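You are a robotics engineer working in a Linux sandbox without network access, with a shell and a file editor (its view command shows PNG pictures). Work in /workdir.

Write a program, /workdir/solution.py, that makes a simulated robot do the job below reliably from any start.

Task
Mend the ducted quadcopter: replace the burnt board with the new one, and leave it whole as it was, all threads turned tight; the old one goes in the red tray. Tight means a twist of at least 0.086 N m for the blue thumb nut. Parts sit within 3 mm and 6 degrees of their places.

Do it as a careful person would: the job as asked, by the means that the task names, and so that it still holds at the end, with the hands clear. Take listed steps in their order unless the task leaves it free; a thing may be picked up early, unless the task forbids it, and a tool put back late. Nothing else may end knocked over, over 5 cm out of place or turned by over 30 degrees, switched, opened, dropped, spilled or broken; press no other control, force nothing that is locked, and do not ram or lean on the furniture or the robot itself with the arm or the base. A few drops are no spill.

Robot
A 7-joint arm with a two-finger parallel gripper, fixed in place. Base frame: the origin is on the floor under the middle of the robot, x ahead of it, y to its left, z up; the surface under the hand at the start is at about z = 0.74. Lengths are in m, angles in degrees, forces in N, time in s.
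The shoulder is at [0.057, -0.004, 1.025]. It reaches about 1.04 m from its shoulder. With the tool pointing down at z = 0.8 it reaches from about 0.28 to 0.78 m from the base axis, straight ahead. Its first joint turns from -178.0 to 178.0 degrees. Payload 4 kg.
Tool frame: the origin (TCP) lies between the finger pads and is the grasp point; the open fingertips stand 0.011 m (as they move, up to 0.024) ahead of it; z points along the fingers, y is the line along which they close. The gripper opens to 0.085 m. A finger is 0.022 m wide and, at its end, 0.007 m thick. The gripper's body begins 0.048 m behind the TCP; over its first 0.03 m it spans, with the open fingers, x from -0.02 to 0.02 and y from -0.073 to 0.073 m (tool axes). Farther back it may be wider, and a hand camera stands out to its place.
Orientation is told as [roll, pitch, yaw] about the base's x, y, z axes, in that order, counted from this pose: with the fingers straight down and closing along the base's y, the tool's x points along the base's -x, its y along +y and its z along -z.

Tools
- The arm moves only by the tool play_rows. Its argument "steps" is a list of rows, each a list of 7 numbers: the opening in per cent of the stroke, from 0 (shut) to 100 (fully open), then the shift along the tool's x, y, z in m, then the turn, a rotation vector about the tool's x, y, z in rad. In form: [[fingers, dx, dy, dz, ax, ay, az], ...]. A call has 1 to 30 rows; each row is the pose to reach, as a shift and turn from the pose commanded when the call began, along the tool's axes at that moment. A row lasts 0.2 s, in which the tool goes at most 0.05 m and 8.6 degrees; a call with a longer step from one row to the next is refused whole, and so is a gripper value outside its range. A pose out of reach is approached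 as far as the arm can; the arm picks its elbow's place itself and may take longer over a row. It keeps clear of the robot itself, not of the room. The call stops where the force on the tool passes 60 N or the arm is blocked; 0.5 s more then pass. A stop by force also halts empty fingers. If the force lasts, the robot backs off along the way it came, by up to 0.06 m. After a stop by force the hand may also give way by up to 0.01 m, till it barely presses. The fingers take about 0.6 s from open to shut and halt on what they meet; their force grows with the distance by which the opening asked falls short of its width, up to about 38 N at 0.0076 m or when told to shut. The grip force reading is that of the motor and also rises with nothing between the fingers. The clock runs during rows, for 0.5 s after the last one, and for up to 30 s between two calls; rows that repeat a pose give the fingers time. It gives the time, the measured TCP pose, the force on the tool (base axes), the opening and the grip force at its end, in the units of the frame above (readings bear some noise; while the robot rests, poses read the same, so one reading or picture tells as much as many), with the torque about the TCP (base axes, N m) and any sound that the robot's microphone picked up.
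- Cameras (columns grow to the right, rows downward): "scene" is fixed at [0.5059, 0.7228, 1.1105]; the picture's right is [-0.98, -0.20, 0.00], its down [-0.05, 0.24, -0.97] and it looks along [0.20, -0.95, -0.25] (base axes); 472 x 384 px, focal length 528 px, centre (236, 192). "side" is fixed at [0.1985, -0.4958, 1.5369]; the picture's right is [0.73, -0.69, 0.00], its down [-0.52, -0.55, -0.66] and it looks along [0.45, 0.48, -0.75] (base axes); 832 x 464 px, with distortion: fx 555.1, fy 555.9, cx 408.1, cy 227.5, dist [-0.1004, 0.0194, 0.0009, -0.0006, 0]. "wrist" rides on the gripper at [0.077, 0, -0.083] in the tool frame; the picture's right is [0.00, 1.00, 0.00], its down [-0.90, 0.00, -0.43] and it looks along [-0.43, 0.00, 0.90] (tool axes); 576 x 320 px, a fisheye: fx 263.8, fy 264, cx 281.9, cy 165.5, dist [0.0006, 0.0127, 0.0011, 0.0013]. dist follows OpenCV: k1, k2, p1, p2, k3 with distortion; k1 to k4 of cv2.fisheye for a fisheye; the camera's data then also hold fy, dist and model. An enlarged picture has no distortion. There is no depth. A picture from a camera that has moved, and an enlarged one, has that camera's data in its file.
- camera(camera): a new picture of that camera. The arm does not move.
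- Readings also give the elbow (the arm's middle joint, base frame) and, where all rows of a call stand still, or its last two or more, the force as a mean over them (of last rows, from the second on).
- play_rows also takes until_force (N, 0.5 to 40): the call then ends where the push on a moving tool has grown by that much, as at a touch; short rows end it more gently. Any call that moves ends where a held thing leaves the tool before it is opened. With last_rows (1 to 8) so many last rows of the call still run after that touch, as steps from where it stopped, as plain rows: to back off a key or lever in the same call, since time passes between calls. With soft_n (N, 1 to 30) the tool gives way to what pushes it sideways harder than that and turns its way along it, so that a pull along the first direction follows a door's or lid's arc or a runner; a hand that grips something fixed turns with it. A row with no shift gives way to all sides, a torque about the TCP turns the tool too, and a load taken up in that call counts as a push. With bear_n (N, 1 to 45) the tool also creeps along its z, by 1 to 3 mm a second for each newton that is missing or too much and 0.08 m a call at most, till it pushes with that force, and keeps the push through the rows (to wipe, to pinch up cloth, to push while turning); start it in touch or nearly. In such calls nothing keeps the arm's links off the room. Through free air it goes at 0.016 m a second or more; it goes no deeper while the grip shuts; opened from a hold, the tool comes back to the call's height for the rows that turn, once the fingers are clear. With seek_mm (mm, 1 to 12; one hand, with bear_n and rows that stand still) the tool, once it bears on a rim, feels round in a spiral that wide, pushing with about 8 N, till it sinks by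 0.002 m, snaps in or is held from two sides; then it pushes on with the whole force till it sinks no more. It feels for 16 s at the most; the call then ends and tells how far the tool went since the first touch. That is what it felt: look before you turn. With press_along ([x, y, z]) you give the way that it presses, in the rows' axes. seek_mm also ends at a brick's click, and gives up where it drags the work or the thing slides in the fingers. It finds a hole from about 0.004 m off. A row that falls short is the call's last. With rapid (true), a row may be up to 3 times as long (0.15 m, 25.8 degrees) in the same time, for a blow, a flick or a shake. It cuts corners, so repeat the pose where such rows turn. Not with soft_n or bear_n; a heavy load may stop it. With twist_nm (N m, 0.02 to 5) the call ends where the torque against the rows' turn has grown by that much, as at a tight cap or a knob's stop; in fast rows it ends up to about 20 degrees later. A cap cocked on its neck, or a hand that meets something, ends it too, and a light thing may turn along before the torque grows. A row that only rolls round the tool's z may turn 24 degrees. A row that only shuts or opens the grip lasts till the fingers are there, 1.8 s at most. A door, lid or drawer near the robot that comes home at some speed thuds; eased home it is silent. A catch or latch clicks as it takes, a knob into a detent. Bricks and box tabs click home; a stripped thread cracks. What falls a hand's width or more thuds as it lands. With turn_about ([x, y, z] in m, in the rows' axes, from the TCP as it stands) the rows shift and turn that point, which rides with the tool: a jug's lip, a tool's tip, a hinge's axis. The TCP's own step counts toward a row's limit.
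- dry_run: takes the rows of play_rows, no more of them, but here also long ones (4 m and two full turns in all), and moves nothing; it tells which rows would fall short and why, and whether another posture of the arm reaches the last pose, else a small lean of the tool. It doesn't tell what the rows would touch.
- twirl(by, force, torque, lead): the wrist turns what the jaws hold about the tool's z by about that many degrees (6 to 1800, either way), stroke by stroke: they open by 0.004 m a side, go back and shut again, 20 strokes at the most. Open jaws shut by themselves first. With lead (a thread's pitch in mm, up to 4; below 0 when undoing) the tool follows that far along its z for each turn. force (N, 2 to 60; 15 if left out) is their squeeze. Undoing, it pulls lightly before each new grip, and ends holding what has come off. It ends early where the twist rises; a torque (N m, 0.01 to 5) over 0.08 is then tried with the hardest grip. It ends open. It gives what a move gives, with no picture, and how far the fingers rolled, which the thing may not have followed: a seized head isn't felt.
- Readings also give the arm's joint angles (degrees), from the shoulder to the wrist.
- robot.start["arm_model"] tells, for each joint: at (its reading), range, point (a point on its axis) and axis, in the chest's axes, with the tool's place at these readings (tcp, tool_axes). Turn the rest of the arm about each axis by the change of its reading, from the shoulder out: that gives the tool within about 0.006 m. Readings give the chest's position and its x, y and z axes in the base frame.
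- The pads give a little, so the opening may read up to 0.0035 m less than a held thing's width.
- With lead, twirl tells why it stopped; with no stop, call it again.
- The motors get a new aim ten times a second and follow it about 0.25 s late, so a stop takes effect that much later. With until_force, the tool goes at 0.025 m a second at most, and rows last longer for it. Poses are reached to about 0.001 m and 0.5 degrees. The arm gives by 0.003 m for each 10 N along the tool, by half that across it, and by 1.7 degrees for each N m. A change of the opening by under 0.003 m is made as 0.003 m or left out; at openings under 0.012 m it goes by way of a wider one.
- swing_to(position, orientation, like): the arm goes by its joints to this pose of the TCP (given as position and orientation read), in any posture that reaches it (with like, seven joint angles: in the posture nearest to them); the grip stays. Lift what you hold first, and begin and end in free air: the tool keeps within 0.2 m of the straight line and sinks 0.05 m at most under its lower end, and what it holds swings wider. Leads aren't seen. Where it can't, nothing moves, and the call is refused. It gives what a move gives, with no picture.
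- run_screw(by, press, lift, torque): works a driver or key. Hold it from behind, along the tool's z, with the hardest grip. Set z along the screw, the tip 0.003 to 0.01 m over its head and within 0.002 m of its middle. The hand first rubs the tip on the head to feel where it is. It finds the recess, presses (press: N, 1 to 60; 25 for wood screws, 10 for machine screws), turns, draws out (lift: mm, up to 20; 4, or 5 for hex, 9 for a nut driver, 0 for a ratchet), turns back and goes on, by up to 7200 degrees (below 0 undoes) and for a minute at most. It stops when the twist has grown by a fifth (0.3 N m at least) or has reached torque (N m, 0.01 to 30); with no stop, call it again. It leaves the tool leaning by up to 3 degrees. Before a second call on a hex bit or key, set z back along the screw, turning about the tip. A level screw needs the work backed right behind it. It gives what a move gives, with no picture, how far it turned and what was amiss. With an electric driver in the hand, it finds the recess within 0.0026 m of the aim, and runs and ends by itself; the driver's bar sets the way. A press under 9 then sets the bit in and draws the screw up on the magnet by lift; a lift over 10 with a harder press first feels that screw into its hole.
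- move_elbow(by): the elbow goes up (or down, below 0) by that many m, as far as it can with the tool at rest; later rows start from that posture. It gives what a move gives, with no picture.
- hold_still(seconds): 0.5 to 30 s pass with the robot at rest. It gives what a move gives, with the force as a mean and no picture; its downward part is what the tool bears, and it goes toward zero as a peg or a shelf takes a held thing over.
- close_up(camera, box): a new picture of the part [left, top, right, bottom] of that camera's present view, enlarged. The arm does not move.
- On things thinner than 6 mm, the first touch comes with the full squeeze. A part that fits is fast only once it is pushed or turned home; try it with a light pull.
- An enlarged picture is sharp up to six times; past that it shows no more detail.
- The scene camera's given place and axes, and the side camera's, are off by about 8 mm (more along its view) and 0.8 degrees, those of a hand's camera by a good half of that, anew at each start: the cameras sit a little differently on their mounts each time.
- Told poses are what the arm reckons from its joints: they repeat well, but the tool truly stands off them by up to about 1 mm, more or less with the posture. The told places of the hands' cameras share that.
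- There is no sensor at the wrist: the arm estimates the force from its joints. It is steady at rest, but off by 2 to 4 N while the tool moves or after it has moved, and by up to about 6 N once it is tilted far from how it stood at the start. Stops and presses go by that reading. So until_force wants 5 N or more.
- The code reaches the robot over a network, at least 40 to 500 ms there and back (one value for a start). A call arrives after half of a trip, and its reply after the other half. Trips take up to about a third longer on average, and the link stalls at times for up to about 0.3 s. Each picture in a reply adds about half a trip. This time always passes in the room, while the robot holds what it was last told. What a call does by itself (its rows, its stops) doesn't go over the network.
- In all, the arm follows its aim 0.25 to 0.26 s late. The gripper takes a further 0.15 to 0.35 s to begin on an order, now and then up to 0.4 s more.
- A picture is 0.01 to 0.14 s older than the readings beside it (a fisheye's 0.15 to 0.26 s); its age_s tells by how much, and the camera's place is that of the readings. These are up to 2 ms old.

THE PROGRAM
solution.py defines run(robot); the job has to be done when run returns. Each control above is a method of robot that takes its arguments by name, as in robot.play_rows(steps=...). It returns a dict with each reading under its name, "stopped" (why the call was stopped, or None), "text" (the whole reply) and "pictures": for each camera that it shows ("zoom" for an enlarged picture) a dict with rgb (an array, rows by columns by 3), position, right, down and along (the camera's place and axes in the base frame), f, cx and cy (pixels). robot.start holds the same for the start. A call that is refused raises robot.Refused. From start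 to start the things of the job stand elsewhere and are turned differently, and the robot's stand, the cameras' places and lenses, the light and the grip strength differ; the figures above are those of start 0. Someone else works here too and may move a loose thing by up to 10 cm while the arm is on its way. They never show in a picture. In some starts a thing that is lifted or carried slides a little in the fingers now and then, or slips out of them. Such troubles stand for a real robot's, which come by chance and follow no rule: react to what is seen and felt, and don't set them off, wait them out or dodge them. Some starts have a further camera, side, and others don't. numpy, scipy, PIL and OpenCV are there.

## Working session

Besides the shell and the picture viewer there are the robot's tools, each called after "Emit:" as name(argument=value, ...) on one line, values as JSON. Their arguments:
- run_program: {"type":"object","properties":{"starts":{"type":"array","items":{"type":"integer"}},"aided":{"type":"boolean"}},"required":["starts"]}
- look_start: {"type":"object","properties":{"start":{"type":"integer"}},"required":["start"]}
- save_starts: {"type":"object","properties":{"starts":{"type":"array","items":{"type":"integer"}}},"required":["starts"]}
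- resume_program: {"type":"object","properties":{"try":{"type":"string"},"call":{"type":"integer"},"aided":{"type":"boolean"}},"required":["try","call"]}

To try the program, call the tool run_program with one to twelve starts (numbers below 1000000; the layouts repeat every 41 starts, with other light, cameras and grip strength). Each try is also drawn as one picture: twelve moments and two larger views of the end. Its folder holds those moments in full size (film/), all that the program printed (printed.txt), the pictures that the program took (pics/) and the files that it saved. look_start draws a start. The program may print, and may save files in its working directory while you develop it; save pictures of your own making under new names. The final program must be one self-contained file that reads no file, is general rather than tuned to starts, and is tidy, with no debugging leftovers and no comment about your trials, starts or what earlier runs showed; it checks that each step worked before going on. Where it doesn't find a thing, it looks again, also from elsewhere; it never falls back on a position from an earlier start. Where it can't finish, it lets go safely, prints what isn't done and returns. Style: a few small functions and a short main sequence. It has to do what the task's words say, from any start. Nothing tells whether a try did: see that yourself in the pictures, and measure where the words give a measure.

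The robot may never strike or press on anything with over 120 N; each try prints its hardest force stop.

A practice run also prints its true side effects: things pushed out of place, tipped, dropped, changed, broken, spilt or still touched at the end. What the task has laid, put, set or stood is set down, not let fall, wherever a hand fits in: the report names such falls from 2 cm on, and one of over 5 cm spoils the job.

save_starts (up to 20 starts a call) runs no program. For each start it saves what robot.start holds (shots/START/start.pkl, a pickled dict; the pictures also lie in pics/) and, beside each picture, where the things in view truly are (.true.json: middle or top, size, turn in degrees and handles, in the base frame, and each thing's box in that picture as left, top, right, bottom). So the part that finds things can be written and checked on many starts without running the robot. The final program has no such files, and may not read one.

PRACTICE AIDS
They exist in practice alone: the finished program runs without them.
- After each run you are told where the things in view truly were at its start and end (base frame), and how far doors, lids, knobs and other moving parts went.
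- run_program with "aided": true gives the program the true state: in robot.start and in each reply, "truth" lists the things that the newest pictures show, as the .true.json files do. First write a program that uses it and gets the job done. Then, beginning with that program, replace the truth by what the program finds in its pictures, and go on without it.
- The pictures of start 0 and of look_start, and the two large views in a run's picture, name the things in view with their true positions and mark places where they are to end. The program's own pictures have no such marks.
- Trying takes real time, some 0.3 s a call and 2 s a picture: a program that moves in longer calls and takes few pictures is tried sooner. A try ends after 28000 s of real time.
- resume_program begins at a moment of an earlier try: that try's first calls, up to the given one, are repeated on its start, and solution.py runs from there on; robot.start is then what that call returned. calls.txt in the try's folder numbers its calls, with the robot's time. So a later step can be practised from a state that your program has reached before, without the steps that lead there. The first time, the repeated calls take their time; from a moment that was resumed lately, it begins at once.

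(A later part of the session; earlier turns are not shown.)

```bash
cd /workdir; sed -n 1,400p dev/core.py
```

```text
"""Mends the ducted quadcopter: nut off, canopy off, boards swapped, canopy on, nut tight.

Lengths are in mm and angles in degrees; a pose is a 4 x 4 matrix.
The hand's frame lies at the TCP, with z up the arm and x toward the camera.
The drone's frame lies in the middle of its top plate, with x toward the tail.
A part's frame lies in the middle of its underside and, once fitted, runs as the drone's.
"""
from dataclasses import dataclass, field
from itertools import product

import cv2
import numpy as np
from numpy.lib.stride_tricks import sliding_window_view
from numpy.linalg import inv, norm
from scipy.ndimage import map_coordinates
from scipy.optimize import least_squares
from scipy.spatial.transform import Rotation

TABLE = 740            # rough height of the table
STAND = 46.8           # the drone's plate over the table
CRUISE = 68            # the TCP over the plate while it travels
PITCH = 0.8            # of the nut's thread
TIGHT = 0.12           # N m
TOUCH = 7              # N
TRIES = 6
CELL = 3               # of the map of the table
MAP = np.arange(-900, 900, CELL)
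LIGHT, WARM, COLD, TINT = range(4)
FREE = (3, 3, 3, 4, 4, 4)


class Trouble(Exception):
    """A step did not work out."""


# ---------------------------------------------------------------- poses

def pose(x=0, y=0, z=0, roll=0, pitch=0, yaw=0):
    matrix = np.eye(4)
    matrix[:3, :3] = Rotation.from_euler('xyz', [roll, pitch, yaw], degrees=True).as_matrix()
    matrix[:3, 3] = x, y, z
    return matrix


def numbers(frame):
    return np.r_[frame[:3, 3], Rotation.from_matrix(frame[:3, :3]).as_euler('xyz', degrees=True)]


def placed(frame, points):
    return points @ frame[:3, :3].T + frame[:3, 3]


def raised(frame, by):
    return pose(z=by) @ frame


def heading(frame):
    return np.degrees(np.arctan2(frame[1, 0], frame[0, 0]))


def bearing(frame):
    return np.degrees(np.arctan2(frame[1, 3], frame[0, 3]))


def tilt(frame):
    return np.degrees(np.arccos(np.clip(frame[2, 2], -1, 1)))


def level(frame):
    return pose(*frame[:3, 3], yaw=heading(frame))


def twist(hand):
    """How far the wrist is rolled from 'camera outward'; the joint ends near 180."""
    return heading(pose(yaw=-bearing(hand)) @ hand)


def gap(one, other):
    """Distance and angle between two poses."""
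    change = inv(one) @ other
    return norm(change[:3, 3]), np.degrees(Rotation.from_matrix(change[:3, :3]).magnitude())


def between(start, roll, goal, share):
    """A pose on the way, which runs round the robot and unwinds the last joint from its roll."""
    ends = [np.r_[bearing(end), numbers(pose(yaw=-bearing(end)) @ end)] for end in (start, goal)]
    ends[0][-1] += 360 * round((roll - ends[0][-1]) / 360)
    around, *rest = ends[0] + share * (ends[1] - ends[0])
    return pose(yaw=around) @ pose(*rest)


# ---------------------------------------------------------------- what things look like
# An outline has a row for each edge point: x, y, z, the outward normal, the colour layer that
# is higher on the inside, the height of a wall of that colour below it, and a group number.

def ring(x, y, z, radius, layer, count=16, wall=0):
    """The rim of a disc or, with a radius below 0, of a hole."""
    angles = (np.arange(count) + 0.5) * 2 * np.pi / count
    return [[x + radius * np.cos(a), y + radius * np.sin(a), z,
             np.cos(a), np.sin(a), layer, wall] for a in angles]


def path(corners, z, layer, count=8, wall=0):
    """Straight edges through corners, listed anticlockwise."""
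    rows = []
    for start, end in zip(np.array(corners[:-1]), np.array(corners[1:])):
        dx, dy = (end - start) / norm(end - start)
        rows += [[*point, z, dy, -dx, layer, wall]
                 for point in np.linspace(start, end, count + 2)[1:-1]]
    return rows


def mirrored(rows):
    return rows + (np.array(rows) * [1, -1, 1, 1, -1, 1, 1]).tolist()


def box(x, y, half_x, half_y):
    return [(x + a * half_x, y + b * half_y)
            for a, b in ((1, 1), (-1, 1), (-1, -1), (1, -1), (1, 1))]


def outline(*groups):
    return np.array([[*row, number] for number, rows in enumerate(groups) for row in rows])


CORNERS = np.array(list(product((-1, 1), repeat=2)))
DUCTS = 56 * CORNERS
FRAME = outline(sum((ring(*duct + 4.5 * corner, 0.5, 1.3, LIGHT, 8)
                     for duct in DUCTS for corner in CORNERS), [])
                + ring(-74, 0, 1.2, 2.65, LIGHT) + ring(76, 0, 1.2, 2.65, LIGHT))
NUT = outline(ring(0, 0, 14, 8, COLD, 40), ring(0, 0, 14, -3.3, COLD, 24))
SHELL = (mirrored(path([(71.1, 0), (71.1, 9.1)], 3, TINT, 4, wall=3)
                  + path([(71, 9.1), (31, 9.1)], 3, TINT, 12, wall=3)
                  + path([(28.9, 11), (28.9, 25)], 22.4, TINT, 6, wall=22.4)
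                  + path([(18, 25.6), (0, 25.6)], 26.5, TINT, 4, wall=26.5)
                  + path([(2, 25.6), (-16, 25.6)], 27.6, TINT, 4, wall=27.6)
                  + path([(-28.9, 25), (-28.9, 14)], 22.4, TINT, 6, wall=22.4)
                  + path([(-32, 12.1), (-44, 12.1)], 20.4, TINT, 6, wall=17)
                  + path([(-52, 9.1), (-65.2, 9.1), (-65.2, 0)], 3, TINT, 4, wall=3)))
CANOPY = outline(SHELL + ring(62, 0, 3, -2.9, TINT, 12, wall=3)
                 + ring(-58, 0, 3, -2.4, TINT, 8, wall=3))
WHOLE = outline(SHELL, ring(62, 0, 17, 8, COLD, 24))
GROMMETS = sum((ring(*15.25 * corner, 9, radius, WARM, 12)
                for corner in CORNERS for radius in (3.85, -1.9)), [])
ARROW = path([(-18.95, 0), (-9.3, -7.28), (-9.3, 7.28), (-18.95, 0)], 7, LIGHT)
BOARD = outline(GROMMETS + path(box(0, 0, 20, 20), 7, COLD), ARROW)
TRAY = outline(path(box(0, 0, 50, 60), 25, TINT, 12, wall=25))


@dataclass(eq=False)
class Part:
    name: str
    outline: np.ndarray
    hue: float
    area: float                  # of that hue, seen from above
    radius: float
    headings: range              # that look different
    width: float = 0             # between the jaws
    tips: float = 0              # the fingertips over the underside, when held
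    turns: tuple = ()            # headings of the hand that can hold it
    leeway: float = 0            # how far off its middle it may be held for fitting
    place: np.ndarray = field(default_factory=pose)
    pins: float = 12.3           # what it has to clear on its way into place
    slack: tuple = FREE          # how freely a picture may move and turn it
    burnt: bool = None           # tells the two boards apart
    pose: np.ndarray = None      # where it was last seen
    held: np.ndarray = None      # its pose in the hand


# ---------------------------------------------------------------- pictures

def project(lens, points):
    """Pixels of points that are given in the camera's frame."""
    x, y, z = np.moveaxis(points, -1, 0)
    scale = 1 / np.maximum(z, 1)
    if lens.get('model') == 'fisheye':
        off_axis = np.hypot(x, y) + 1e-9
        angle = np.arctan2(off_axis, z)
        scale = angle * np.polyval([*lens['dist'][::-1], 1], angle ** 2) / off_axis
    return np.stack([lens['cx'] + lens['f'] * scale * x,
                     lens['cy'] + lens.get('fy', lens['f']) * scale * y], -1)


def silhouette(shape, frame, eye):
    """Points and normals of an outline; a wall that faces the eye shows its foot."""
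    normals = shape[:, 3:5] @ frame[:3, :2].T
    points = placed(frame, shape[:, :3])
    facing = ((eye - points) * normals).sum(1) > 0
    return points - np.outer(facing * shape[:, 6], frame[:3, 2]), normals


class View:
    """A picture of the hand camera and the pose that the hand had."""

    def __init__(self, picture, hand, mount):
        self.lens, self.hand, self.camera = picture, hand, hand @ mount
        self.rgb = picture['rgb'].astype(np.float32) / 255
        soft = cv2.GaussianBlur(self.rgb, (0, 0), 1)
        warm = soft[..., 0] - soft[..., 2]
        self.layers = np.dstack([soft.min(2), warm, -warm, warm / (soft.sum(2) + 0.3)])

    def pixels(self, points):
        return project(self.lens, placed(inv(self.camera), points))

    def from_above(self, image, xs, ys, z):
        """The image laid out on a level grid, indexed by x and y."""
        grid = np.stack(np.broadcast_arrays(xs[:, None], ys, z), -1)
        return cv2.remap(image, self.pixels(grid).astype(np.float32), None, cv2.INTER_LINEAR)

    def edges(self, shape, frame, reach):
        """Seeks each edge point across its edge. Gives which are found and a function
        that tells by how many mm the outline misses them when it has another pose."""
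        eye = self.camera[:3, 3]
        points, normals = silhouette(shape, frame, eye)
        at = self.pixels(points)
        along = self.pixels(points + 0.1 * np.cross(frame[:3, 2], normals)) - at
        across = along[:, ::-1] * [1, -1] / norm(along, axis=1, keepdims=True)
        across *= np.sign(((self.pixels(points + 0.1 * normals) - at) * across).sum(1))[:, None]
        pixel = np.median(0.1 / norm(along, axis=1))
        span = max(2, round(reach / pixel))
        u, v = (at + np.arange(-span - 1, span + 2)[:, None, None] * across).T
        layer = np.broadcast_to(shape[:, 5:6], u.shape)
        profile = map_coordinates(self.layers, [v, u, layer], order=1, cval=np.nan)
        drop = np.nan_to_num(profile[:, :-2] - profile[:, 2:])
        best = drop[:, 1:-1].argmax(1) + 1
        before, peak, after = (drop[np.arange(len(shape)), best + k] for k in (-1, 0, 1))
        found = peak > np.maximum(0.025, np.maximum(before, after))
        offset = best - span + 0.5 * (before - after) / np.minimum(before - 2 * peak + after, -1e-6)
        seen, local = at + offset[:, None] * across, placed(inv(frame), points)
        return found, lambda other: (
            pixel * ((self.pixels(placed(other, local)) - seen) * across).sum(1)[found])


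def score(shape, found):
    """The share of edge points found, in the group that has the least."""
    return min(found[shape[:, 7] == group].mean() for group in set(shape[:, 7]))


def softened(errors, scale):
    """Shrinks the errors that are large, so that stray edges count for little."""
    return scale * np.sign(errors) * np.sqrt(np.log1p((errors / scale) ** 2))


def fit(view, shape, guess, slack):
    """Moves an outline onto the picture's edges; gives its pose and its score."""
    change = np.zeros(6)
    for reach in (3, 2, 1.2, 0.6, 0.6):
        found, misses = view.edges(shape, guess @ pose(*change * slack), reach)
        change = least_squares(
            lambda c: np.r_[softened(misses(guess @ pose(*c * slack)), reach / 4), 0.2 * c],
            change, max_nfev=12).x
    return guess @ pose(*change * slack), score(shape, found)


def best_fit(view, shape, guesses, slack=FREE):
    return max((fit(view, shape, guess, slack) for guess in guesses), key=lambda result: result[1])


def search(view, shape, guess, headings, span=30):
    """Slides and turns an outline over the picture; gives the likeliest poses."""
    eye, height = view.camera[:3, 3], guess[2, 3] + shape[:, 2].mean()
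    half = int(span + 1.5 * norm(shape[:, :2], axis=1).max())
    steps = np.arange(-half, half + 0.5, 0.5)
    flat = view.from_above(view.layers, guess[0, 3] + steps, guess[1, 3] + steps, height)
    slope = np.stack(np.gradient(cv2.GaussianBlur(flat, (0, 0), 1.6)[::2, ::2], axis=(0, 1)))
    slope /= norm(slope, axis=0) + 0.03
    windows = sliding_window_view(slope.transpose(3, 0, 1, 2).copy(), (2 * span + 1,) * 2, (2, 3))
    groups = shape[:, 7].astype(int)
    weights = -1 / np.sqrt(np.bincount(groups))[groups, None]
    matches = []
    for yaw in headings:
        turned = guess @ pose(yaw=yaw)
        points, normals = silhouette(shape, turned, eye)
        points = eye + (points - eye) * (height - eye[2]) / (points[:, 2:] - eye[2])
        cells = np.rint(points[:, :2] - guess[:2, 3]).astype(int) + half - span
        i, j = cells.clip(0, 2 * (half - span)).T
        match = np.tensordot((normals[:, :2] * weights).astype(np.float32),
                             windows[shape[:, 5].astype(int), :, i, j], 2)
        x, y = np.unravel_index(match.argmax(), match.shape)
        matches.append((match.max(), pose(x - span, y - span) @ turned))
    peaks = [match for k, match in enumerate(matches)
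             if match[0] >= max(matches[k - 1][0], matches[(k + 1) % len(matches)][0])]
    return [frame for _, frame in sorted(peaks, key=lambda match: -match[0])[:4]]


def colours(view, z):
    """Hue, saturation and value on the map of the table, for things at height z."""
    darkest = view.rgb.min(2)
    white = np.median(view.rgb[darkest >= np.percentile(darkest, 70)], axis=0)
    return cv2.split(cv2.cvtColor(view.from_above(view.rgb / white, MAP, MAP, z), cv2.COLOR_RGB2HSV))


def blobs(view, part, z):
    """Places within reach that have the part's colour and about its size, likeliest first."""
    hue, saturation, value = colours(view, z + part.outline[:, 2].mean())
    spread, least = (20, 0.14) if part.outline[:, 5].max() < TINT else (14, 0.25)
    mask = (abs((hue - part.hue + 180) % 360 - 180) < spread) & (saturation > least) & (value > 0.25)
    mask = cv2.morphologyEx(mask.astype(np.uint8), cv2.MORPH_CLOSE, np.ones((5, 5)))
    _, _, stats, middles = cv2.connectedComponentsWithStats(mask)
    misfits = abs(np.log(stats[:, cv2.CC_STAT_AREA] * CELL ** 2 / part.area))
    places = MAP[0] + CELL * middles[:, ::-1]
    sideways = abs(view.pixels(np.insert(places, 2, z, axis=1))[:, 0] - view.lens['cx'])
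    return [pose(*places[i], z, yaw=bearing(pose(*places[i]))) for i in misfits.argsort()
            if misfits[i] < 2 and 280 < norm(places[i]) < 880 and sideways[i] < 220][:6]


# ---------------------------------------------------------------- the arm

def fingertips(opening):
    """How far the fingertips stand below the TCP."""
    return np.interp(opening, [0, 17, 40.5, 51, 64, 85], [24, 24.3, 22.5, 20.9, 18, 11.1])


def hand_points(opening):
    """Corners of the fingers, knuckles, body and camera in the hand's frame."""
    inner = opening / 2
    corners = [(11, inner, 0), (11, inner + 7, 0), (11, inner + 13, 7), (14, inner + 31, 42),
               (19, 67, 95)]
    points = [(a * x, b * y, z) for x, y, z in corners for a in (-1, 0, 1) for b in (-1, 1)]
    points += [(x, y, 100) for x in (-53, 97) for y in (-22, 22)]
    return np.array(points) - [0, 0, fingertips(opening)]


def spare_reach(hand):
    return 735 - norm(placed(hand, np.array([0, 0, 309.5])) - [60, 0, 1025])


class Arm:
    def __init__(self, robot):
        self.robot, self.opening, self.holding = robot, 85, False
        self.read(robot.start)
        self.lens = lens = robot.start['pictures']['wrist']
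        camera = pose(*1000 * np.array(lens['position']))
        axes = np.c_[lens['right'], lens['down'], lens['along']]
        camera[:3, :3] = Rotation.from_matrix(axes).as_matrix()
        self.mount = inv(self.hand) @ camera

    def read(self, reply):
        self.hand = pose(*1000 * np.array(reply['position']), *reply['orientation']) @ pose(yaw=180)
        self.width, self.stopped = 1000 * reply['grip_width'], reply['stopped'] or ''
        self.roll = reply['joint angles'][-1]

    def call(self, name, **arguments):
        self.read(getattr(self.robot, name)(**arguments))

    def swing(self, goal):
        """Brings the arm to a pose with its elbow up and its wrist unwound."""
        *position, roll, pitch, yaw = numbers(goal @ pose(yaw=180))
        self.call('swing_to', position=[float(p / 1000) for p in position],
                  orientation=[float(roll), float(pitch), float(yaw)],
                  like=[float(bearing(goal)), 25, 0, 80, 0, 75, 0])

    def move(self, goal, step=30, **guard):
        """Goes to a pose; with a guard, tells whether it touched something on the way."""
        while True:
            way = [between(self.hand, self.roll, goal, share) for share in np.linspace(0, 1, 9)]
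            length, angle = 8 * np.max([gap(*pair) for pair in zip(way, way[1:])], axis=0)
            count = int(max(length / step, angle / 7.5)) + 1
            rows = []
            for k in range(min(count, 22)):
                change = inv(self.hand) @ between(self.hand, self.roll, goal, (k + 1) / count)
                turn = Rotation.from_matrix(change[:3, :3]).as_rotvec()
                row = np.r_[change[:3, 3] / 1000, turn] * [1, -1, -1, 1, -1, -1]
                rows.append([self.opening / 0.85, *row.tolist()])
            expected = self.hand @ change
            self.call('play_rows', steps=rows, **guard)
            if self.holding and self.width < 5:
                self.holding = False
                raise Trouble('the part slipped out of the fingers')
            if self.stopped and not guard:
                raise Trouble(self.stopped)
            if not self.stopped and gap(self.hand, expected)[0] > 8:
                raise Trouble('the arm fell short of its goal')
            if self.stopped or count == len(rows):
                return bool(self.stopped)

    def feel(self, goal, step=2, force=TOUCH):
        return self.move(goal, step, until_force=force)

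    def grip(self, opening):
        self.opening, self.holding = opening, False
        self.call('play_rows', steps=[[opening / 0.85, 0, 0, 0, 0, 0, 0]] * 4)

    def picture(self):
        return View(self.robot.camera(camera='wrist')['pictures']['wrist'], self.hand, self.mount)

    def close_up(self, points):
        """An enlarged picture of as much of these points as is in view."""
        pixels = project(self.lens, placed(inv(self.hand @ self.mount), points))
        size = self.lens['rgb'].shape[1::-1]
        middle = np.clip((pixels.max(0) + pixels.min(0)) / 2, 0, size)
        half = np.maximum(np.ptp(pixels, axis=0) / 2 + 4, 40)
        corners = np.clip([middle - half, middle + half], 0, size).astype(int)
        reply = self.robot.close_up(camera='wrist', box=corners.ravel().tolist())
        return View(reply['pictures']['zoom'], self.hand, self.mount)


# ---------------------------------------------------------------- finding things

class Job:
```

```bash
cd /workdir; sed -n 400,800p dev/core.py
```

```text
class Job:
    """The arm, the parts and what is known of where they are."""

    def __init__(self, robot):
        self.arm = Arm(robot)
        self.drone = None
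        self.bare = np.zeros((len(MAP), len(MAP)), bool)
        board = dict(hue=226, area=1200, radius=29, headings=range(0, 360, 5), width=40, tips=1,
                     turns=(0, 90, -90, 180), leeway=8)
        self.old = Part('burnt board', BOARD, burnt=True, **board)
        self.new = Part('new board', BOARD, burnt=False, **board)
        self.canopy = Part('canopy', CANOPY, 22, 4000, 72, range(0, 360, 3), width=50.6, tips=4,
                           turns=(0, 180), leeway=10)
        self.nut = Part('nut', NUT, 215, 350, 10, range(1), width=17.5, tips=3.7,
                        turns=(0, 45, -45, 90, -90), leeway=2, place=pose(62, 0, 3), pins=9,
                        slack=(3, 3, 0, 0, 0, 0))
        self.tray = Part('tray', TRAY, 358, 13000, 78, range(-90, 90, 3))

    @property
    def table(self):
        return TABLE if self.drone is None else self.drone[2, 3] - STAND

    def aloft(self, hand):
        """That pose of the hand, drawn back along the fingers to the travelling height."""
        return hand @ pose(z=max(0, self.table + STAND + CRUISE - hand[2, 3]) / hand[2, 2])

    def travel(self, goal):
        for stop in (self.aloft(self.arm.hand), self.aloft(goal), goal):
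            if max(gap(self.arm.hand, stop)) > 2:
                self.arm.move(stop)


def look(arm, shape, frame, margin):
    points = placed(frame, shape[:, :3])
    return arm.close_up(np.vstack([points + [*margin * corner, 0] for corner in CORNERS]))


def is_burnt(view, board):
    """Whether the board's plug is much darker than its white arrow."""
    u, v = view.pixels(placed(board, np.array([[15.8, 0, 9], [-12.5, 0, 7]]))).T
    plug, arrow = map_coordinates(view.layers[..., LIGHT], [v, u], order=1)
    return plug < 0.5 * arrow


def recognise(view, part, guesses, enough=0.5):
    """Notes the pose of a part at rest if it shows at one of the guesses."""
    frame, quality = best_fit(view, part.outline, guesses, part.slack)
    if quality < enough or part.burnt not in (None, is_burnt(view, frame)):
        return False
    if tilt(frame) < 2.5:
        frame, _ = fit(view, part.outline, level(frame), np.multiply(part.slack, (1, 1, 1, 0, 0, 1)))
    part.pose = frame
    return True


def spot(arm, part, guess):
    """Looks for the part round a rough place, at any heading."""
    view = look(arm, part.outline[:1] * 0, guess, part.radius + 25)
    return recognise(view, part, search(view, part.outline, guess, part.headings))


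def see(arm, part):
    """Looks whether the part is still about where it was, and takes its pose anew."""
    return recognise(look(arm, part.outline, part.pose, 8), part, [part.pose], 0.45)


def lookout(around, radius):
    return pose(yaw=around) @ pose(radius, 0, TABLE + 300, pitch=-15)


def survey(job):
    """A wide picture; what it shows of bare table goes into the map."""
    view = job.arm.picture()
    _, saturation, value = colours(view, job.table)
    job.bare |= (saturation < 0.12) & (value > 0.65)
    return view


def locate(job, part):
    """Seeks a part from where the hand is, and then from several places high up."""
    for stop in [None, *product((0, 20, -20), (600, 480))]:
        if stop:
            job.travel(lookout(bearing(job.drone) + stop[0], stop[1]))
        view = survey(job)
        if any(spot(job.arm, part, guess) for guess in blobs(view, part, job.table)):
            return
    raise Trouble(f'the {part.name} is nowhere to be seen')


def seek_frame(arm, guess):
    """The frame's pose from the heads of its screws, or None if they do not show."""
    view = look(arm, FRAME, guess, 15)
    for height in (0, -6, 6):
        guesses = search(view, FRAME, raised(guess, height), range(-4, 5), 15)
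        frame, quality = best_fit(view, FRAME, guesses)
        if quality > 0.65:
            return frame
    return None


def find_drone(job):
    arm, first = job.arm, bearing(job.arm.hand)
    whole = Part('quadcopter', WHOLE, 22, 4000, 72, range(0, 360, 3))
    arm.swing(lookout(first, 500))
    for around in first + np.array([0, 30, -30, 60, -60, 100, -100]):
        arm.move(lookout(np.clip(around, -170, 170), 500))
        for guess in blobs(survey(job), whole, TABLE + STAND):
            if spot(arm, whole, guess) and (frame := seek_frame(arm, whole.pose)) is not None:
                job.drone = level(frame)
                return
    raise Trouble('the quadcopter is nowhere to be seen')


def see_drone(job):
    """Takes the drone's pose anew from where the hand is; the arm errs with its posture."""
    view = look(job.arm, FRAME, job.drone, 8)
    frame, quality = fit(view, FRAME, job.drone, (2, 2, 1, 0, 0, 1))
    if quality < 0.25:
        raise Trouble('the frame does not show')
    job.drone = level(frame)


def calibrate(job):
    """Finds how the camera sits on the hand, from views all round and a touch on the canopy."""
    arm, sightings = job.arm, []
    for x, y, yaw in ((0, -15, 80), (0, 15, -80), (-60, 0, 0), (-10, 0, 0)):
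        job.travel(job.drone @ pose(x, y, CRUISE + 10, yaw=yaw))
        if (frame := seek_frame(arm, job.drone)) is not None:
            sightings.append((arm.hand, inv(arm.hand @ arm.mount) @ frame))
    if len(sightings) < 3:
        raise Trouble('the frame does not show')

    def unpack(c):
        return arm.mount @ pose(*c[:6]), job.drone @ pose(*c[6:9], yaw=c[9])

    def misses(c):
        mount, drone = unpack(c)
        errors = [numbers(inv(drone) @ hand @ mount @ seen) for hand, seen in sightings]
        return np.r_[np.ravel(errors * np.repeat([1, 3], 3)), c[:6] * np.repeat([0.05, 1], 3)]

    arm.mount, job.drone = unpack(least_squares(misses, np.zeros(10), loss='soft_l1').x)
    arm.grip(12)
    roof = job.drone @ pose(z=30 + fingertips(12))
    job.travel(raised(roof, 20))
    if not arm.feel(raised(roof, -20), 1.5):
        raise Trouble('the fingers did not meet the canopy')
    error = arm.hand[2, 3] - roof[2, 3]
    arm.mount, job.drone = raised(arm.mount, error), raised(job.drone, error)
    arm.move(job.aloft(arm.hand))
    arm.grip(85)
    for part in (job.nut, job.canopy, job.old):
        part.pose = job.drone @ part.place


def get_bearings(job):
    find_drone(job)
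    calibrate(job)
    job.travel(lookout(bearing(job.drone), 600))
    locate(job, job.new)
    locate(job, job.tray)
    job.travel(lookout(bearing(job.drone), 450))
    survey(job)


# ---------------------------------------------------------------- picking up and setting down

def clearance(job, part, points):
    """How near points come to the ducts, the leaflet behind the tail, or other parts."""
    x, y, z = placed(inv(job.drone), points).T
    leaflet = max(100, (inv(job.drone) @ part.pose)[0, 3] + 32) + 0.55 * (z + STAND)
    gaps = [leaflet - x] + [np.maximum(np.hypot(x - a, y - b) - 47, z) for a, b in DUCTS]
    for other in (job.tray, job.nut, job.canopy, job.new):
        if other is not part:
            local, size = placed(inv(other.pose), points), abs(other.outline[:, :3]).max(0)
            gaps.append((abs(local) - size).max(1))
    return np.min(gaps)


def fittable(job, part, held):
    """Whether a part that is held like this can go straight into its place."""
    hand = job.drone @ part.place @ inv(held)
    return abs(held[0, 3]) < part.leeway and tilt(held) < 4 and abs(twist(hand)) < 135


def choose_grasp(job, part, shunned):
    """The hand's pose in the part's frame: clear of other things, within reach, and plain."""
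    points, options = hand_points(part.width + 8), []
    offsets = (0, 7, -7, 14, -14) if part.radius > 20 else (0,)
    for turn, offset, lean in product(part.turns, offsets, (0, 9, -9, 18, -18)):
        tips = pose(offset, 0, part.tips + 11 * abs(np.sin(np.radians(lean))), pitch=lean)
        grasp = pose(yaw=turn) @ tips @ pose(z=fingertips(part.width))
        grasp[2, 3] += max(0, job.table + 1.5 - placed(part.pose @ grasp, points)[:, 2].min())
        hand = part.pose @ grasp
        way = np.vstack([placed(hand @ pose(z=back), points) for back in (0, 15, 30, 45)])
        cost = (3 * max(0, 6 - clearance(job, part, way))
                + 3 * max(0, 8 - spare_reach(job.aloft(hand))) + 3 * max(0, abs(twist(hand)) - 150)
                + 0.3 * abs(offset) + 0.3 * abs(lean) + 0.01 * abs(turn) + grasp[2, 3]
                + 4 * (not fittable(job, part, inv(grasp))) + 10 * shunned.count(turn % 180))
        options.append((cost, turn, grasp))
    return min(options, key=lambda option: option[0])[1:]


def check_grip(job, part):
    """Takes the part's pose in the hand anew, as it may have slid; tells whether it shows."""
    arm = job.arm
    expected = arm.hand @ part.held
    view = look(arm, part.outline, expected, 10)
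    frame, quality = fit(view, part.outline, expected, np.minimum(part.slack, (1, 1, 1, 0.2, 0.2, 1)))
    if quality < 0.45 or gap(frame, expected)[0] > 1.5:
        guesses = [expected, *search(view, part.outline, expected, [0], 15)]
        frame, quality = best_fit(view, part.outline, guesses, part.slack)
    if quality > 0.4:
        part.held = inv(arm.hand) @ frame
    return quality > 0.4


def pinch_crosswise(job, part, grasp):
    """Centres a round part under the hand, where there is room to turn."""
    arm, points = job.arm, hand_points(part.width + 8)
    way = [part.pose @ grasp @ pose(yaw=yaw) for yaw in
           np.linspace(0, -np.copysign(90, twist(arm.hand)), 5)]
    if tilt(way[0]) > 4 or min(clearance(job, part, placed(hand, points)) for hand in way) < 3:
        return
    arm.feel(way[-1])
    arm.grip(0)
    aside = (inv(arm.hand) @ part.pose)[1, 3]
    part.pose[:3, 3] -= aside * arm.hand[:3, 1]
    arm.grip(part.width + 8)
    arm.feel(part.pose @ grasp)


def pick_up(job, part):
    arm, shunned = job.arm, []
    for _ in range(TRIES):
        turn, grasp = choose_grasp(job, part, shunned)
        job.travel(job.aloft(part.pose @ grasp))
        arm.grip(part.width + 8)
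        if not see(arm, part):
            locate(job, part)
            continue
        arm.feel(part.pose @ grasp @ pose(z=30 - part.tips + 6 * (part is job.canopy)), 5)
        if not see(arm, part):
            continue
        arm.feel(part.pose @ grasp @ pose(z=12), 5)
        arm.feel(part.pose @ grasp)
        if gap(arm.hand, part.pose @ grasp)[0] > 3:
            shunned.append(turn % 180)
            continue
        if part is job.nut:
            pinch_crosswise(job, part, grasp)
        arm.grip(0)
        if abs(arm.width - part.width) < 2.5:
            arm.holding, part.held = True, inv(arm.hand) @ part.pose
            arm.move(raised(arm.hand, 16), 3)
            check_grip(job, part)
            return
        arm.grip(part.width + 12)
    raise Trouble(f'the {part.name} cannot be gripped')


def release(job, part):
    job.arm.grip(part.width + 8)
    part.pose, part.held = job.arm.hand @ part.held, None
    job.arm.move(job.aloft(job.arm.hand), 15)


def over(part, spot):
    """The hand's pose that stands the held part on a spot; the spot's heading is the hand's."""
    return spot @ pose(yaw=heading(part.held)) @ inv(part.held)


def set_down(job, part, spot):
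    """Lowers the part till it stands and lets go; keeps hold if something is in the way."""
    job.travel(job.aloft(over(part, spot)))
    job.arm.feel(raised(over(part, spot), 12), 5)
    check_grip(job, part)
    job.arm.feel(raised(over(part, spot), -6), 1.5)
    if job.arm.hand[2, 3] - over(part, spot)[2, 3] > 5:
        return False
    release(job, part)
    part.pose = level(raised(part.pose, spot[2, 3] - part.pose[2, 3]))
    return True


def park(job, part):
    """Stands the held part on bare table between the robot and the drone."""
    x, y = np.meshgrid(MAP, MAP, indexing='ij')
    room = CELL * cv2.distanceTransform(job.bare.astype(np.uint8), cv2.DIST_L2, 5)
    taken = [(job.drone, 125)] + [(other.pose, other.radius + 15) for other in
                                  (job.tray, job.nut, job.canopy, job.new) if other is not part]
    nose = (job.drone @ pose(-150))[:3, 3]
    for _ in range(3):
        for frame, radius in taken:
            room = np.minimum(room, np.hypot(x - frame[0, 3], y - frame[1, 3]) - radius)
        cost = (np.hypot(x - nose[0], y - nose[1]) + 20 * np.maximum(0, part.radius + 25 - room)
                + 20 * np.maximum(0, abs(np.hypot(x, y) - 520) - 150))
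        spot = pose(x.flat[cost.argmin()], y.flat[cost.argmin()], job.table)
        if set_down(job, part, spot @ pose(yaw=bearing(spot) - heading(part.held) / 2)):
            return
        taken.append((spot, part.radius + 30))
    raise Trouble(f'there is no room for the {part.name}')


def lay_in_tray(job, part):
    for _ in range(3):
        job.travel(job.aloft(over(part, job.tray.pose)))
        if not see(job.arm, job.tray):
            locate(job, job.tray)
        elif set_down(job, part, pose(*job.tray.pose[:2, 3], job.table + 3, yaw=heading(job.tray.pose))):
            return
    raise Trouble(f'the {part.name} does not go into the tray')


# ---------------------------------------------------------------- taking apart and fitting

def insert(job, part, depth=0):
    """Lines the held part up with its place and lowers it to that height over it."""
    arm = job.arm

    def goal(height):
        return raised(job.drone @ part.place @ inv(part.held), height)

    job.travel(job.aloft(goal(0)))
    for _ in range(3):
        arm.move(goal(part.pins + 7), 8)
        if not (check_grip(job, part) and fittable(job, part, part.held)):
            break
        see_drone(job)
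        arm.move(goal(part.pins + 2), 2)
        arm.feel(goal(depth - 2), 1)
        if arm.hand[2, 3] < goal(depth + 2)[2, 3]:
            return
    raise Trouble(f'the {part.name} does not go into its place')


def in_place(job, part):
    see_drone(job)
    home = part.pose = job.drone @ part.place
    if not see(job.arm, part):
        return False
    return gap(home, part.pose)[0] < 2.5 and gap(home, part.pose)[1] < 4


def take_for_fitting(job, part):
    pick_up(job, part)
    if not fittable(job, part, part.held):
        park(job, part)
        pick_up(job, part)


def fit_part(job, part):
    take_for_fitting(job, part)
    insert(job, part)
    release(job, part)
    if not in_place(job, part):
        raise Trouble(f'the {part.name} does not sit in its place')


def turn_nut(job, way, sign, **limit):
    """Twirls till the tool's reply holds the sign that is waited for."""
    for _ in range(4):
        job.arm.call('twirl', by=1440 * way, lead=PITCH * way, force=25, **limit)
        if sign in job.arm.stopped:
            return
    raise Trouble('the nut does not follow its thread')


def remove_nut(job):
    arm, nut = job.arm, job.nut
    if gap(nut.pose, job.drone @ nut.place)[0] > 8:
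        return
    grasp = pose(z=nut.tips + fingertips(nut.width))
    job.travel(job.aloft(nut.pose @ grasp))
    arm.grip(nut.width + 10)
    arm.feel(nut.pose @ grasp @ pose(z=16), 5)
    see_drone(job)
    arm.feel(job.drone @ nut.place @ grasp)
    turn_nut(job, -1, 'come off')
    arm.grip(0)
    arm.holding, nut.held = True, raised(inv(grasp), -2)
    arm.move(raised(arm.hand, 16), 3)
    park(job, nut)


def remove_canopy(job):
    pick_up(job, job.canopy)
    park(job, job.canopy)


def remove_old_board(job):
    pick_up(job, job.old)
    lay_in_tray(job, job.old)


def fit_new_board(job):
    fit_part(job, job.new)


def fit_canopy(job):
    fit_part(job, job.canopy)
```

```bash
cd /workdir; cat dev/hooks.py dev/build.py dev/digest.py dev/off.py dev/x1.py
```

```text
# ================= development hooks =================
import pickle as _pk, time as _tm, traceback as _tb
from PIL import Image as _Im
_LOG = open('log.txt', 'w', buffering=1); _print = print
def print(*a, **k):
    k.pop('file', None); _print(*a, file=_LOG, **k)
    if a and isinstance(a[0], str) and not a[0].startswith((' ', '=')): _print(f"[#{_S['calls']}]", *a)
np.set_printoptions(precision=2, suppress=True, linewidth=170)
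_S = dict(n=0, calls=0, truth=None, job=None, views=[], clock=0)
def _rel(T):
    j = _S['job']
    return numbers(T if j is None or j.drone is None else inv(j.drone) @ T)
class _Proxy:
    def __init__(s, r): s.r = r; s.start = r.start; s.Refused = r.Refused
    def __getattr__(s, name):
        def f(**k):
            r = getattr(s.r, name)(**k); _S['calls'] += 1
            if r.get('truth'): _S['truth'] = r['truth']
            if 'position' in r:
                H = pose(*1000 * np.array(r['position']), *r['orientation']) @ pose(yaw=180)
                ex = {a: b for a, b in k.items() if a not in ('steps', 'position', 'orientation', 'like')}
                if 'steps' in k: ex['n'] = len(k['steps']); ex['g'] = round(k['steps'][0][0] * .85)
                print(f"  #{_S['calls']} t{r['clock']:.0f} {name} {ex} -> {_rel(H)} F{r['force']} w{r['grip_width']*1000:.1f} j7 {r['joint angles'][6]:.0f}")
                known = ('clock','position','orientation','force','wrist_torque','grip_width','gripper_force','joint','elbow','chest','mean force')
                for l in r['text'].split('\n'):
                    if l and not l.startswith(known): print('      >', l[:200])
            else:
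                _S['n'] = _S['calls']
            return r
        return f
_View_init = View.__init__
def _vi(s, picture, hand, mount):
    _View_init(s, picture, hand, mount); s.n = _S['n']
    if SAVE: _pk.dump(dict(picture={k: v for k, v in picture.items() if k != 'rgb'}, jpg=cv2.imencode('.png', picture['rgb'])[1], hand=hand, mount=mount, truth=_S['truth'], drone=None if _S['job'] is None else _S['job'].drone), open(f'v{s.n:03d}.pkl', 'wb'))
View.__init__ = _vi
_fit = fit
def fit(view, shape, guess, *a):
    T, q = _fit(view, shape, guess, *a)
    found, misses = view.edges(shape, T, 0.6); m = misses(T)
    print(f"    fit v{view.n} n{len(shape)} q{q:.2f} {[round(float(found[shape[:,7]==g].mean()),2) for g in sorted(set(shape[:,7]))]} res{np.median(abs(m)) if len(m) else 0:.3f} at {_rel(T)} moved {numbers(inv(guess) @ T)}")
    if SAVE and q >= getattr(view, 'best', 0):
        view.best = q; im = view.lens['rgb'].copy()
        for p, o in zip(view.pixels(silhouette(shape, T, view.camera[:3, 3])[0]), found):
            if abs(p).max() < 5000: cv2.circle(im, (int(round(p[0])), int(round(p[1]))), 1, (0, 255, 0) if o else (255, 0, 255), -1)
        _Im.fromarray(im).save(f'o{view.n:03d}.jpg', quality=88)
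    return T, q
_recognise = recognise
def recognise(view, part, *a, **k):
    ok = _recognise(view, part, *a, **k)
    t = [t for t in _S['truth'] or [] if t['name'].endswith(part.name)]
    print(f"   {part.name} {'seen' if ok else 'NOT seen'}", numbers(part.pose) if ok else '', {k: t[0].get(k) for k in ('centre', 'top', 'yaw', 'tilt', 'foot_top_z') if k in t[0]} if t else '')
    return ok
_check_grip = check_grip
def check_grip(job, part):
    b = part.held; ok = _check_grip(job, part); print('   held', numbers(part.held), 'was', numbers(b), '' if ok else 'NOT seen'); return ok
_calibrate = calibrate
def calibrate(job):
    m = job.arm.mount; _calibrate(job); print('   mount change', numbers(inv(m) @ job.arm.mount), 'drone', numbers(job.drone))
_choose = choose_grasp
def choose_grasp(job, part, sh):
    t, g = _choose(job, part, sh); h = part.pose @ g
    print('   grasp', part.name, numbers(g), 'clear %.1f reach %.1f twist %.0f' % (clearance(job, part, placed(h, hand_points(part.width + 8))), spare_reach(job.aloft(h)), twist(h)))
    return t, g
_Job_init = Job.__init__
def _ji(s, robot):
    _Job_init(s, robot); _S['job'] = s
    if STATE:
        import base64, zlib
        st = _pk.loads(zlib.decompress(base64.b64decode(STATE))); s.arm.mount = st['mount']; s.drone = st['drone']; s.bare = st['bare']; s.arm.opening = st['opening']; _S['calls'] = st['calls']
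        for k, v in st['parts'].items(): getattr(s, k).pose = v
        s.arm.lens = dict(st['lens'], rgb=np.zeros((320, 576, 3), np.uint8))
Job.__init__ = _ji
_persist = persist
def persist(job, step):
    print('=====', step.__name__, 'after call', _S['calls'], 'cpu %.0f' % _tm.process_time())
    _pk.dump(dict(mount=job.arm.mount, drone=job.drone, bare=job.bare, opening=job.arm.opening, calls=_S['calls'], lens={k: v for k, v in job.arm.lens.items() if k != 'rgb'},
                  parts={k: getattr(job, k).pose for k in ('old', 'new', 'canopy', 'nut', 'tray')}), open(f'state_{step.__name__}.pkl', 'wb'))
    return _persist(job, step)
_run = run
def run(robot):
    names = [s.__name__ for s in STEPS]
    STEPS[:] = STEPS[names.index(FIRST) if FIRST else 0: names.index(LAST) + 1 if LAST else None]
    p = _Proxy(robot)
    if STATE and 'wrist' not in robot.start.get('pictures', {}):
        p.start = dict(robot.start, pictures=dict(wrist=dict(position=[0, 0, 0], right=[1, 0, 0], down=[0, 1, 0], along=[0, 0, 1])))
    try: _run(p)
    except Exception: print(_tb.format_exc())
"""python3 dev/build.py [clean] [last=STEP] [from=RUN_DIR:STEP] [save=0] [extra=FILE]"""
import sys, base64, zlib, pickle
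a = dict(x.split('=') if '=' in x else (x, 1) for x in sys.argv[1:])
src = open('/workdir/dev/core.py').read()
if 'clean' not in a:
    st = first = None
    if 'from' in a:
        d, first = a['from'].split(':'); raw = open(f'{d}/state_{first}.pkl', 'rb').read()
        st = base64.b64encode(zlib.compress(raw)).decode(); print('resume at call', pickle.loads(raw)['calls'])
    src += f"\nSAVE = {a.get('save', 1)}\nSTATE = {st!r}\nFIRST = {first!r}\nLAST = {a.get('last')!r}\n" + open('/workdir/dev/hooks.py').read()
    if 'extra' in a: src += open(a['extra']).read()
open('/workdir/solution.py', 'w').write(src); compile(src, 'solution.py', 'exec')
import sys,re,glob,numpy as np
def nums(s): return np.array([float(x) for x in re.findall(r'-?\d+\.?\d*',s)])
for d in sorted(glob.glob(f'/workdir/runs/{sys.argv[1]}_*'),key=lambda d:int(d.split('start')[-1])):
    out=[];step='';call='';ns=0
    for l in open(d+'/log.txt'):
        if l.startswith('====='): step=l.split()[1]
        elif l.startswith('  #'): call=l.split()[0]; last=l
        elif l.startswith('   held'):
            a,b=map(nums,l.split('was')); e=a-b; e[3:]=(e[3:]+180)%360-180
            if abs(e).max()>float(sys.argv[2] if len(sys.argv)>2 else 1.3): out.append(f'{step} {call} held change {np.round(e,1)}')
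        elif 'NOT seen' in l: ns+=1
        elif 'left the tool' in l or 'out of reach' in l or 'blocked' in l: out.append(f'{step} {last[:110].strip()} {l.strip()[:60]}')
        elif not l.startswith(' ') and 'mended' not in l: out.append(f'{call} '+l.strip()[:150])
    print(d.split('/')[-1],'notseen',ns); print(''.join('    '+o+'\n' for o in out[:14]),end='')
import sys, glob, pickle, json; sys.path.insert(0,'/workdir/dev')
from core import *
import core
from PIL import Image
np.set_printoptions(precision=2, suppress=True, linewidth=170)
def load(f):
    d=pickle.load(open(f,'rb')); v=View(dict(d['picture'],rgb=cv2.imdecode(d['jpg'],1)),d['hand'],d['mount']); v.truth=d['truth']; v.drone=d['drone']; v.file=f; return v
def loadpng(f):
    d=json.load(open(f[:-4]+'.json')); d['rgb']=np.array(Image.open(f).convert('RGB'))
    T=pose(*1000*np.array(d['position'])); T[:3,:3]=Rotation.from_matrix(np.c_[d['right'],d['down'],d['along']]).as_matrix()
    v=View(d,T,np.eye(4)); v.file=f; return v
def overlay(v,shape,T,name=None,k=2,reach=0.6):
    im=cv2.resize(v.lens['rgb'],None,fx=k,fy=k); found,_=v.edges(shape,T,reach)
    for p,o in zip(v.pixels(silhouette(shape,T,v.camera[:3,3])[0]),found):
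        if abs(p).max()<5000: cv2.circle(im,tuple(int(round(x)) for x in (p+.5)*k-.5),2,(0,255,0) if o else (255,0,255),-1)
    if name: Image.fromarray(im).save(name)
    return im
class FakeRobot:
    start=pickle.load(open('/workdir/shots/0/start.pkl','rb'))
def _nut(job):
    r = job.arm.robot.camera(camera='wrist'); t = [t for t in r.get('truth') or [] if 'nut' in t['name']]
    return {k: t[0].get(k) for k in ('centre', 'yaw', 'tilt')} if t else None
def tighten_nut(job):
    arm, nut = job.arm, job.nut
    take_for_fitting(job, nut)
    insert(job, nut, 5.5)
    arm.grip(nut.width + 8); nut.held = None
    print('released', _nut(job))
    arm.feel(job.drone @ nut.place @ pose(z=5.3 + nut.tips + fingertips(nut.width)))
    turn_nut(job, 1, 'torque asked for', torque=0.09)
    print('0.09', _nut(job))
    def measure():
        arm.grip(0); r = arm.robot.hold_still(seconds=1); t0 = r['wrist_torque'][2]; out = []
        for k in range(7):
            arm.robot.play_rows(steps=[[0,0,0,0,0,0,0.0087*j] for j in (1,2,3,4)]); r = arm.robot.hold_still(seconds=0.7); arm.read(r)
            out.append((round(heading(arm.hand),1), r['wrist_torque'][2], (_nut(job) or {}).get('yaw')))
        print('slow', t0, out); arm.grip(nut.width + 8)
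    measure()
    for T in (0.12, 0.12, 0.15, 0.18, 0.22, 0.27, 0.33, 0.4, 0.5):
        r = arm.robot.twirl(by=120, lead=PITCH, force=25, torque=T); arm.read(r)
        print(str(T), _nut(job), r['stopped'], [l for l in r['text'].split('\n') if 'rolled' in l or 'sound' in l or 'crack' in l])
STEPS[-1] = tighten_nut
```

```bash
cd /workdir; sed -n 800,860p dev/core.py; cat runs/015_start10/printed.txt | cut -c1-400; grep -n "twirl" -A4 runs/014_start10/log.txt | cut -c1-300
```

```text
def tighten_nut(job):
    arm, nut = job.arm, job.nut
    take_for_fitting(job, nut)
    insert(job, nut, 5.5)
    arm.holding = False
    turn_nut(job, 1, 'torque asked for', torque=TIGHT)
    release(job, nut)
    job.travel(job.aloft(job.drone @ nut.place))
    if not in_place(job, nut):
        raise Trouble('the nut does not sit on the canopy')


def let_go(job):
    """Sets down whatever is held and brings the hand clear."""
    arm = job.arm
    for part in (job.nut, job.canopy, job.old, job.new):
        if part.held is not None and arm.holding:
            park(job, part)
        elif part.held is not None:
            part.pose, part.held = arm.hand @ part.held, None
            part.pose[2, 3] = job.table
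    arm.grip(min(85, arm.width + 8))
    arm.move(job.aloft(arm.hand))


def persist(job, step):
    """Does a step, and does it again after a mishap."""
    for _ in range(TRIES):
        try:
            return step(job)
        except Trouble as trouble:
            print(f'{step.__name__}: {trouble}')
            let_go(job)
    raise Trouble('too many mishaps')


STEPS = [get_bearings, remove_nut, remove_canopy, remove_old_board,
         fit_new_board, fit_canopy, tighten_nut]


def run(robot):
    job, to_do = Job(robot), list(STEPS)
    try:
        while to_do:
            persist(job, to_do[0])
            to_do.pop(0)
        job.arm.move(lookout(bearing(job.drone), 500))
        print('The quadcopter is mended.')
    except (Trouble, robot.Refused) as trouble:
        print(f'Stopped: {trouble}. Not done:', ', '.join(step.__name__ for step in to_do))
[#149] released {'centre': [0.772, 0.085, 0.802], 'yaw': -112.0, 'tilt': 0}
[#154] 0.09 {'centre': [0.772, 0.085, 0.797], 'yaw': -100.0, 'tilt': 0}
[#177] slow -0.05 [(np.float64(10.9), 0.05, -101.0), (np.float64(9.0), 0.05, -103.0), (np.float64(6.9), 0.02, -105.0), (np.float64(4.8), 0.1, -107.0), (np.float64(2.7), 0.07, -108.0), (np.float64(0.8), -0.07, -110.0), (np.float64(-1.1), 0.04, -112.0)]
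[#180] 0.12 {'centre': [0.772, 0.085, 0.797], 'yaw': -115.0, 'tilt': 0} the twist at the wrist rose to the torque asked for ['fingers rolled: 1.0']
[#182] 0.12 {'centre': [0.772, 0.085, 0.797], 'yaw': -117.0, 'tilt': 0} the twist at the wrist rose to the torque asked for ['fingers rolled: 2.0']
[#184] 0.15 {'centre': [0.772, 0.085, 0.797], 'yaw': -120.0, 'tilt': 0} the twist at the wrist rose to the torque asked for ['fingers rolled: 2.0']
[#186] 0.18 {'centre': [0.772, 0.085, 0.797], 'yaw': -123.0, 'tilt': 0} the twist at the wrist rose to the torque asked for ['fingers rolled: 2.0']
[#188] 0.22 {'centre': [0.772, 0.085, 0.797], 'yaw': -126.0, 'tilt': 0} the twist at the wrist rose to the torque asked for ['fingers rolled: 2.0']
[#190] 0.27 {'centre': [0.772, 0.085, 0.797], 'yaw': -128.0, 'tilt': 0} the twist at the wrist rose to the torque asked for ['fingers rolled: 44.0']
[#192] 0.33 {'centre': [0.772, 0.085, 0.797], 'yaw': -130.0, 'tilt': 0} None ['fingers rolled: 120.0']
[#194] 0.4 {'centre': [0.772, 0.085, 0.797], 'yaw': -131.0, 'tilt': 0} None ['fingers rolled: 120.0']
[#196] 0.5 {'centre': [0.772, 0.085, 0.797], 'yaw': -132.0, 'tilt': 0} None ['fingers rolled: 120.0']
[#197] The quadcopter is mended.
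51:  #31 t125 twirl {'by': -1440, 'lead': -0.8, 'force': 25} -> [ 61.5    0.37  32.5   -0.3   -0.4  169.41] F[-1.6, -1.1, 1.1] w28.1 j7 160
52-      > fingers rolled: -890.0
53-      > strokes: 6
54:  #32 t194 twirl {'by': -1440, 'lead': -0.8, 'force': 25} -> [ 61.8    0.47  34.8    0.4   -0.2  159.01] F[-0.4, -0.7, 1.1] w27.8 j7 151
55-      > fingers rolled: -710.0
56-      > strokes: 5
57:  #33 t261 twirl {'by': -1440, 'lead': -0.8, 'force': 25} -> [ 62.    -0.03  41.3    0.4    0.1  159.11] F[-1.9, -0.6, -1.2] w16.6 j7 150
58-      > fingers rolled: -720.0
59-      > strokes: 5
60-      > stopped: it has come off its thread and is still held
61-  #34 t262 play_rows {'n': 4, 'g': 0} -> [ 61.9   -0.03  41.1    0.4    0.1  159.11] F[-2.0, -0.6, -1.2] w16.6 j7 150
--
230:  #148 t490 twirl {'by': 1440, 'lead': 0.8, 'force': 25, 'torque': 0.12} -> [  61.46   -0.04   35.07    0.2    -0.2  -150.13] F[-0.3, -0.1, 1.5] w25.5 j7 -153
231-      > fingers rolled: 870.0
232-      > strokes: 6
233:  #149 t562 twirl {'by': 1440, 'lead': 0.8, 'force': 25, 'torque': 0.12} -> [  62.06    0.26   33.77   -0.1     0.5  -150.73] F[-1.1, -0.5, 1.2] w25.5 j7 -154
234-      > fingers rolled: 900.0
235-      > strokes: 6
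236:  #150 t611 twirl {'by': 1440, 'lead': 0.8, 'force': 25, 'torque': 0.12} -> [61.76  0.16 33.97  0.3  -0.4   9.27] F[-1.5, 0.6, 1.5] w25.5 j7 3
237-      > fingers rolled: 373.0
238-      > strokes: 5
239-      > stopped: the twist at the wrist rose to the torque asked for
240-  #151 t613 play_rows {'n': 4, 'g': 26} -> [61.86  0.16 34.07  0.3  -0.4   9.27] F[-1.6, 0.6, 1.5] w25.5 j7 3
```

```bash
cd /workdir; grep -B3 "left the tool" runs/*/log.txt | grep "#" | cut -c1-175; echo; grep -h "=====" runs/014_start7/log.txt
```

```text
runs/013_start3/log.txt-  #75 t338 play_rows {'n': 1, 'g': 0} -> [ -40.15 -250.33   68.55   -0.6     0.2    -0.13] F[-0.2, 1.5, -0.3] w39.9 j7 36
runs/013_start3/log.txt-  #76 t340 play_rows {'until_force': 7, 'n': 16, 'g': 0} -> [ -39.85 -250.33   35.85   -0.5     0.2    -0.13] F[2.8, 0.5, 1.0] w0.0 j7 36
runs/014_start14/log.txt-  #97 t374 play_rows {'n': 3, 'g': 0} -> [ 74.51 150.67  67.68   0.2   -9.    31.43] F[0.8, 1.1, -1.1] w40.1 j7 14
runs/014_start14/log.txt-  #98 t376 play_rows {'n': 11, 'g': 0} -> [-161.9    61.75   68.38    0.3    -9.1   108.43] F[2.0, 1.0, -0.2] w40.1 j7 87
runs/014_start14/log.txt-  #99 t378 play_rows {'until_force': 7, 'n': 16, 'g': 0} -> [-163.82   68.65   32.38    0.3    -9.1   108.43] F[2.5, 2.1, 0.7] w28.8 j7 85
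runs/014_start18/log.txt-  #37 t271 play_rows {'n': 22, 'g': 0} -> [-142.74   -2.39   68.39   -0.1    -0.2     7.32] F[0.1, -0.5, -1.8] w16.8 j7 20
runs/014_start18/log.txt-  #38 t272 play_rows {'n': 2, 'g': 0} -> [-161.23    0.73   68.19   -0.1    -0.1    -7.48] F[-0.1, 0.6, 0.2] w16.8 j7 8
runs/014_start18/log.txt-  #39 t274 play_rows {'until_force': 7, 'n': 15, 'g': 0} -> [-161.03    0.13   42.19   -0.1     0.     -7.88] F[-1.0, -1.0, 0.6] w0.0 j7 8
runs/014_start18/log.txt-  #96 t358 play_rows {'n': 3, 'g': 0} -> [ 71.29 161.61  67.49  11.1    0.8   50.22] F[-0.9, -1.0, -2.7] w40.0 j7 44
runs/014_start18/log.txt-  #97 t361 play_rows {'n': 9, 'g': 0} -> [-174.04   68.65   67.69   -0.3    -9.     46.82] F[-1.0, 2.2, -1.6] w37.2 j7 53
runs/014_start18/log.txt-  #98 t362 play_rows {'until_force': 7, 'n': 16, 'g': 0} -> [-174.04   68.55   66.49   -0.2    -8.9    46.92] F[-0.7, 2.1, -1.4] w0.0 j7 53
runs/014_start19/log.txt-  #78 t318 play_rows {'n': 1, 'g': 0} -> [ 0.09  0.04 68.04  0.   -0.2   0.27] F[-2.9, -0.7, -1.3] w40.1 j7 -0
runs/014_start19/log.txt-  #79 t320 play_rows {'n': 9, 'g': 0} -> [  -8.87 -149.82   67.04    0.2    -0.1    -0.13] F[-1.8, -2.3, -1.0] w0.0 j7 15
runs/014_start7/log.txt-  #169 t490 play_rows {'n': 3, 'g': 0} -> [-158.51   -1.87   67.8     0.2     0.      4.07] F[-0.2, 0.5, -1.4] w17.5 j7 -1
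runs/014_start7/log.txt-  #170 t492 play_rows {'n': 8, 'g': 0} -> [-35.4    0.15  67.6    0.3    0.4    1.67] F[-1.7, 0.5, -0.5] w0.0 j7 -2

===== get_bearings after call 0 cpu 0
===== remove_nut after call 25 cpu 3
===== remove_canopy after call 45 cpu 3
===== remove_old_board after call 62 cpu 4
===== fit_new_board after call 85 cpu 5
===== fit_canopy after call 133 cpu 7
===== tighten_nut after call 154 cpu 8
```

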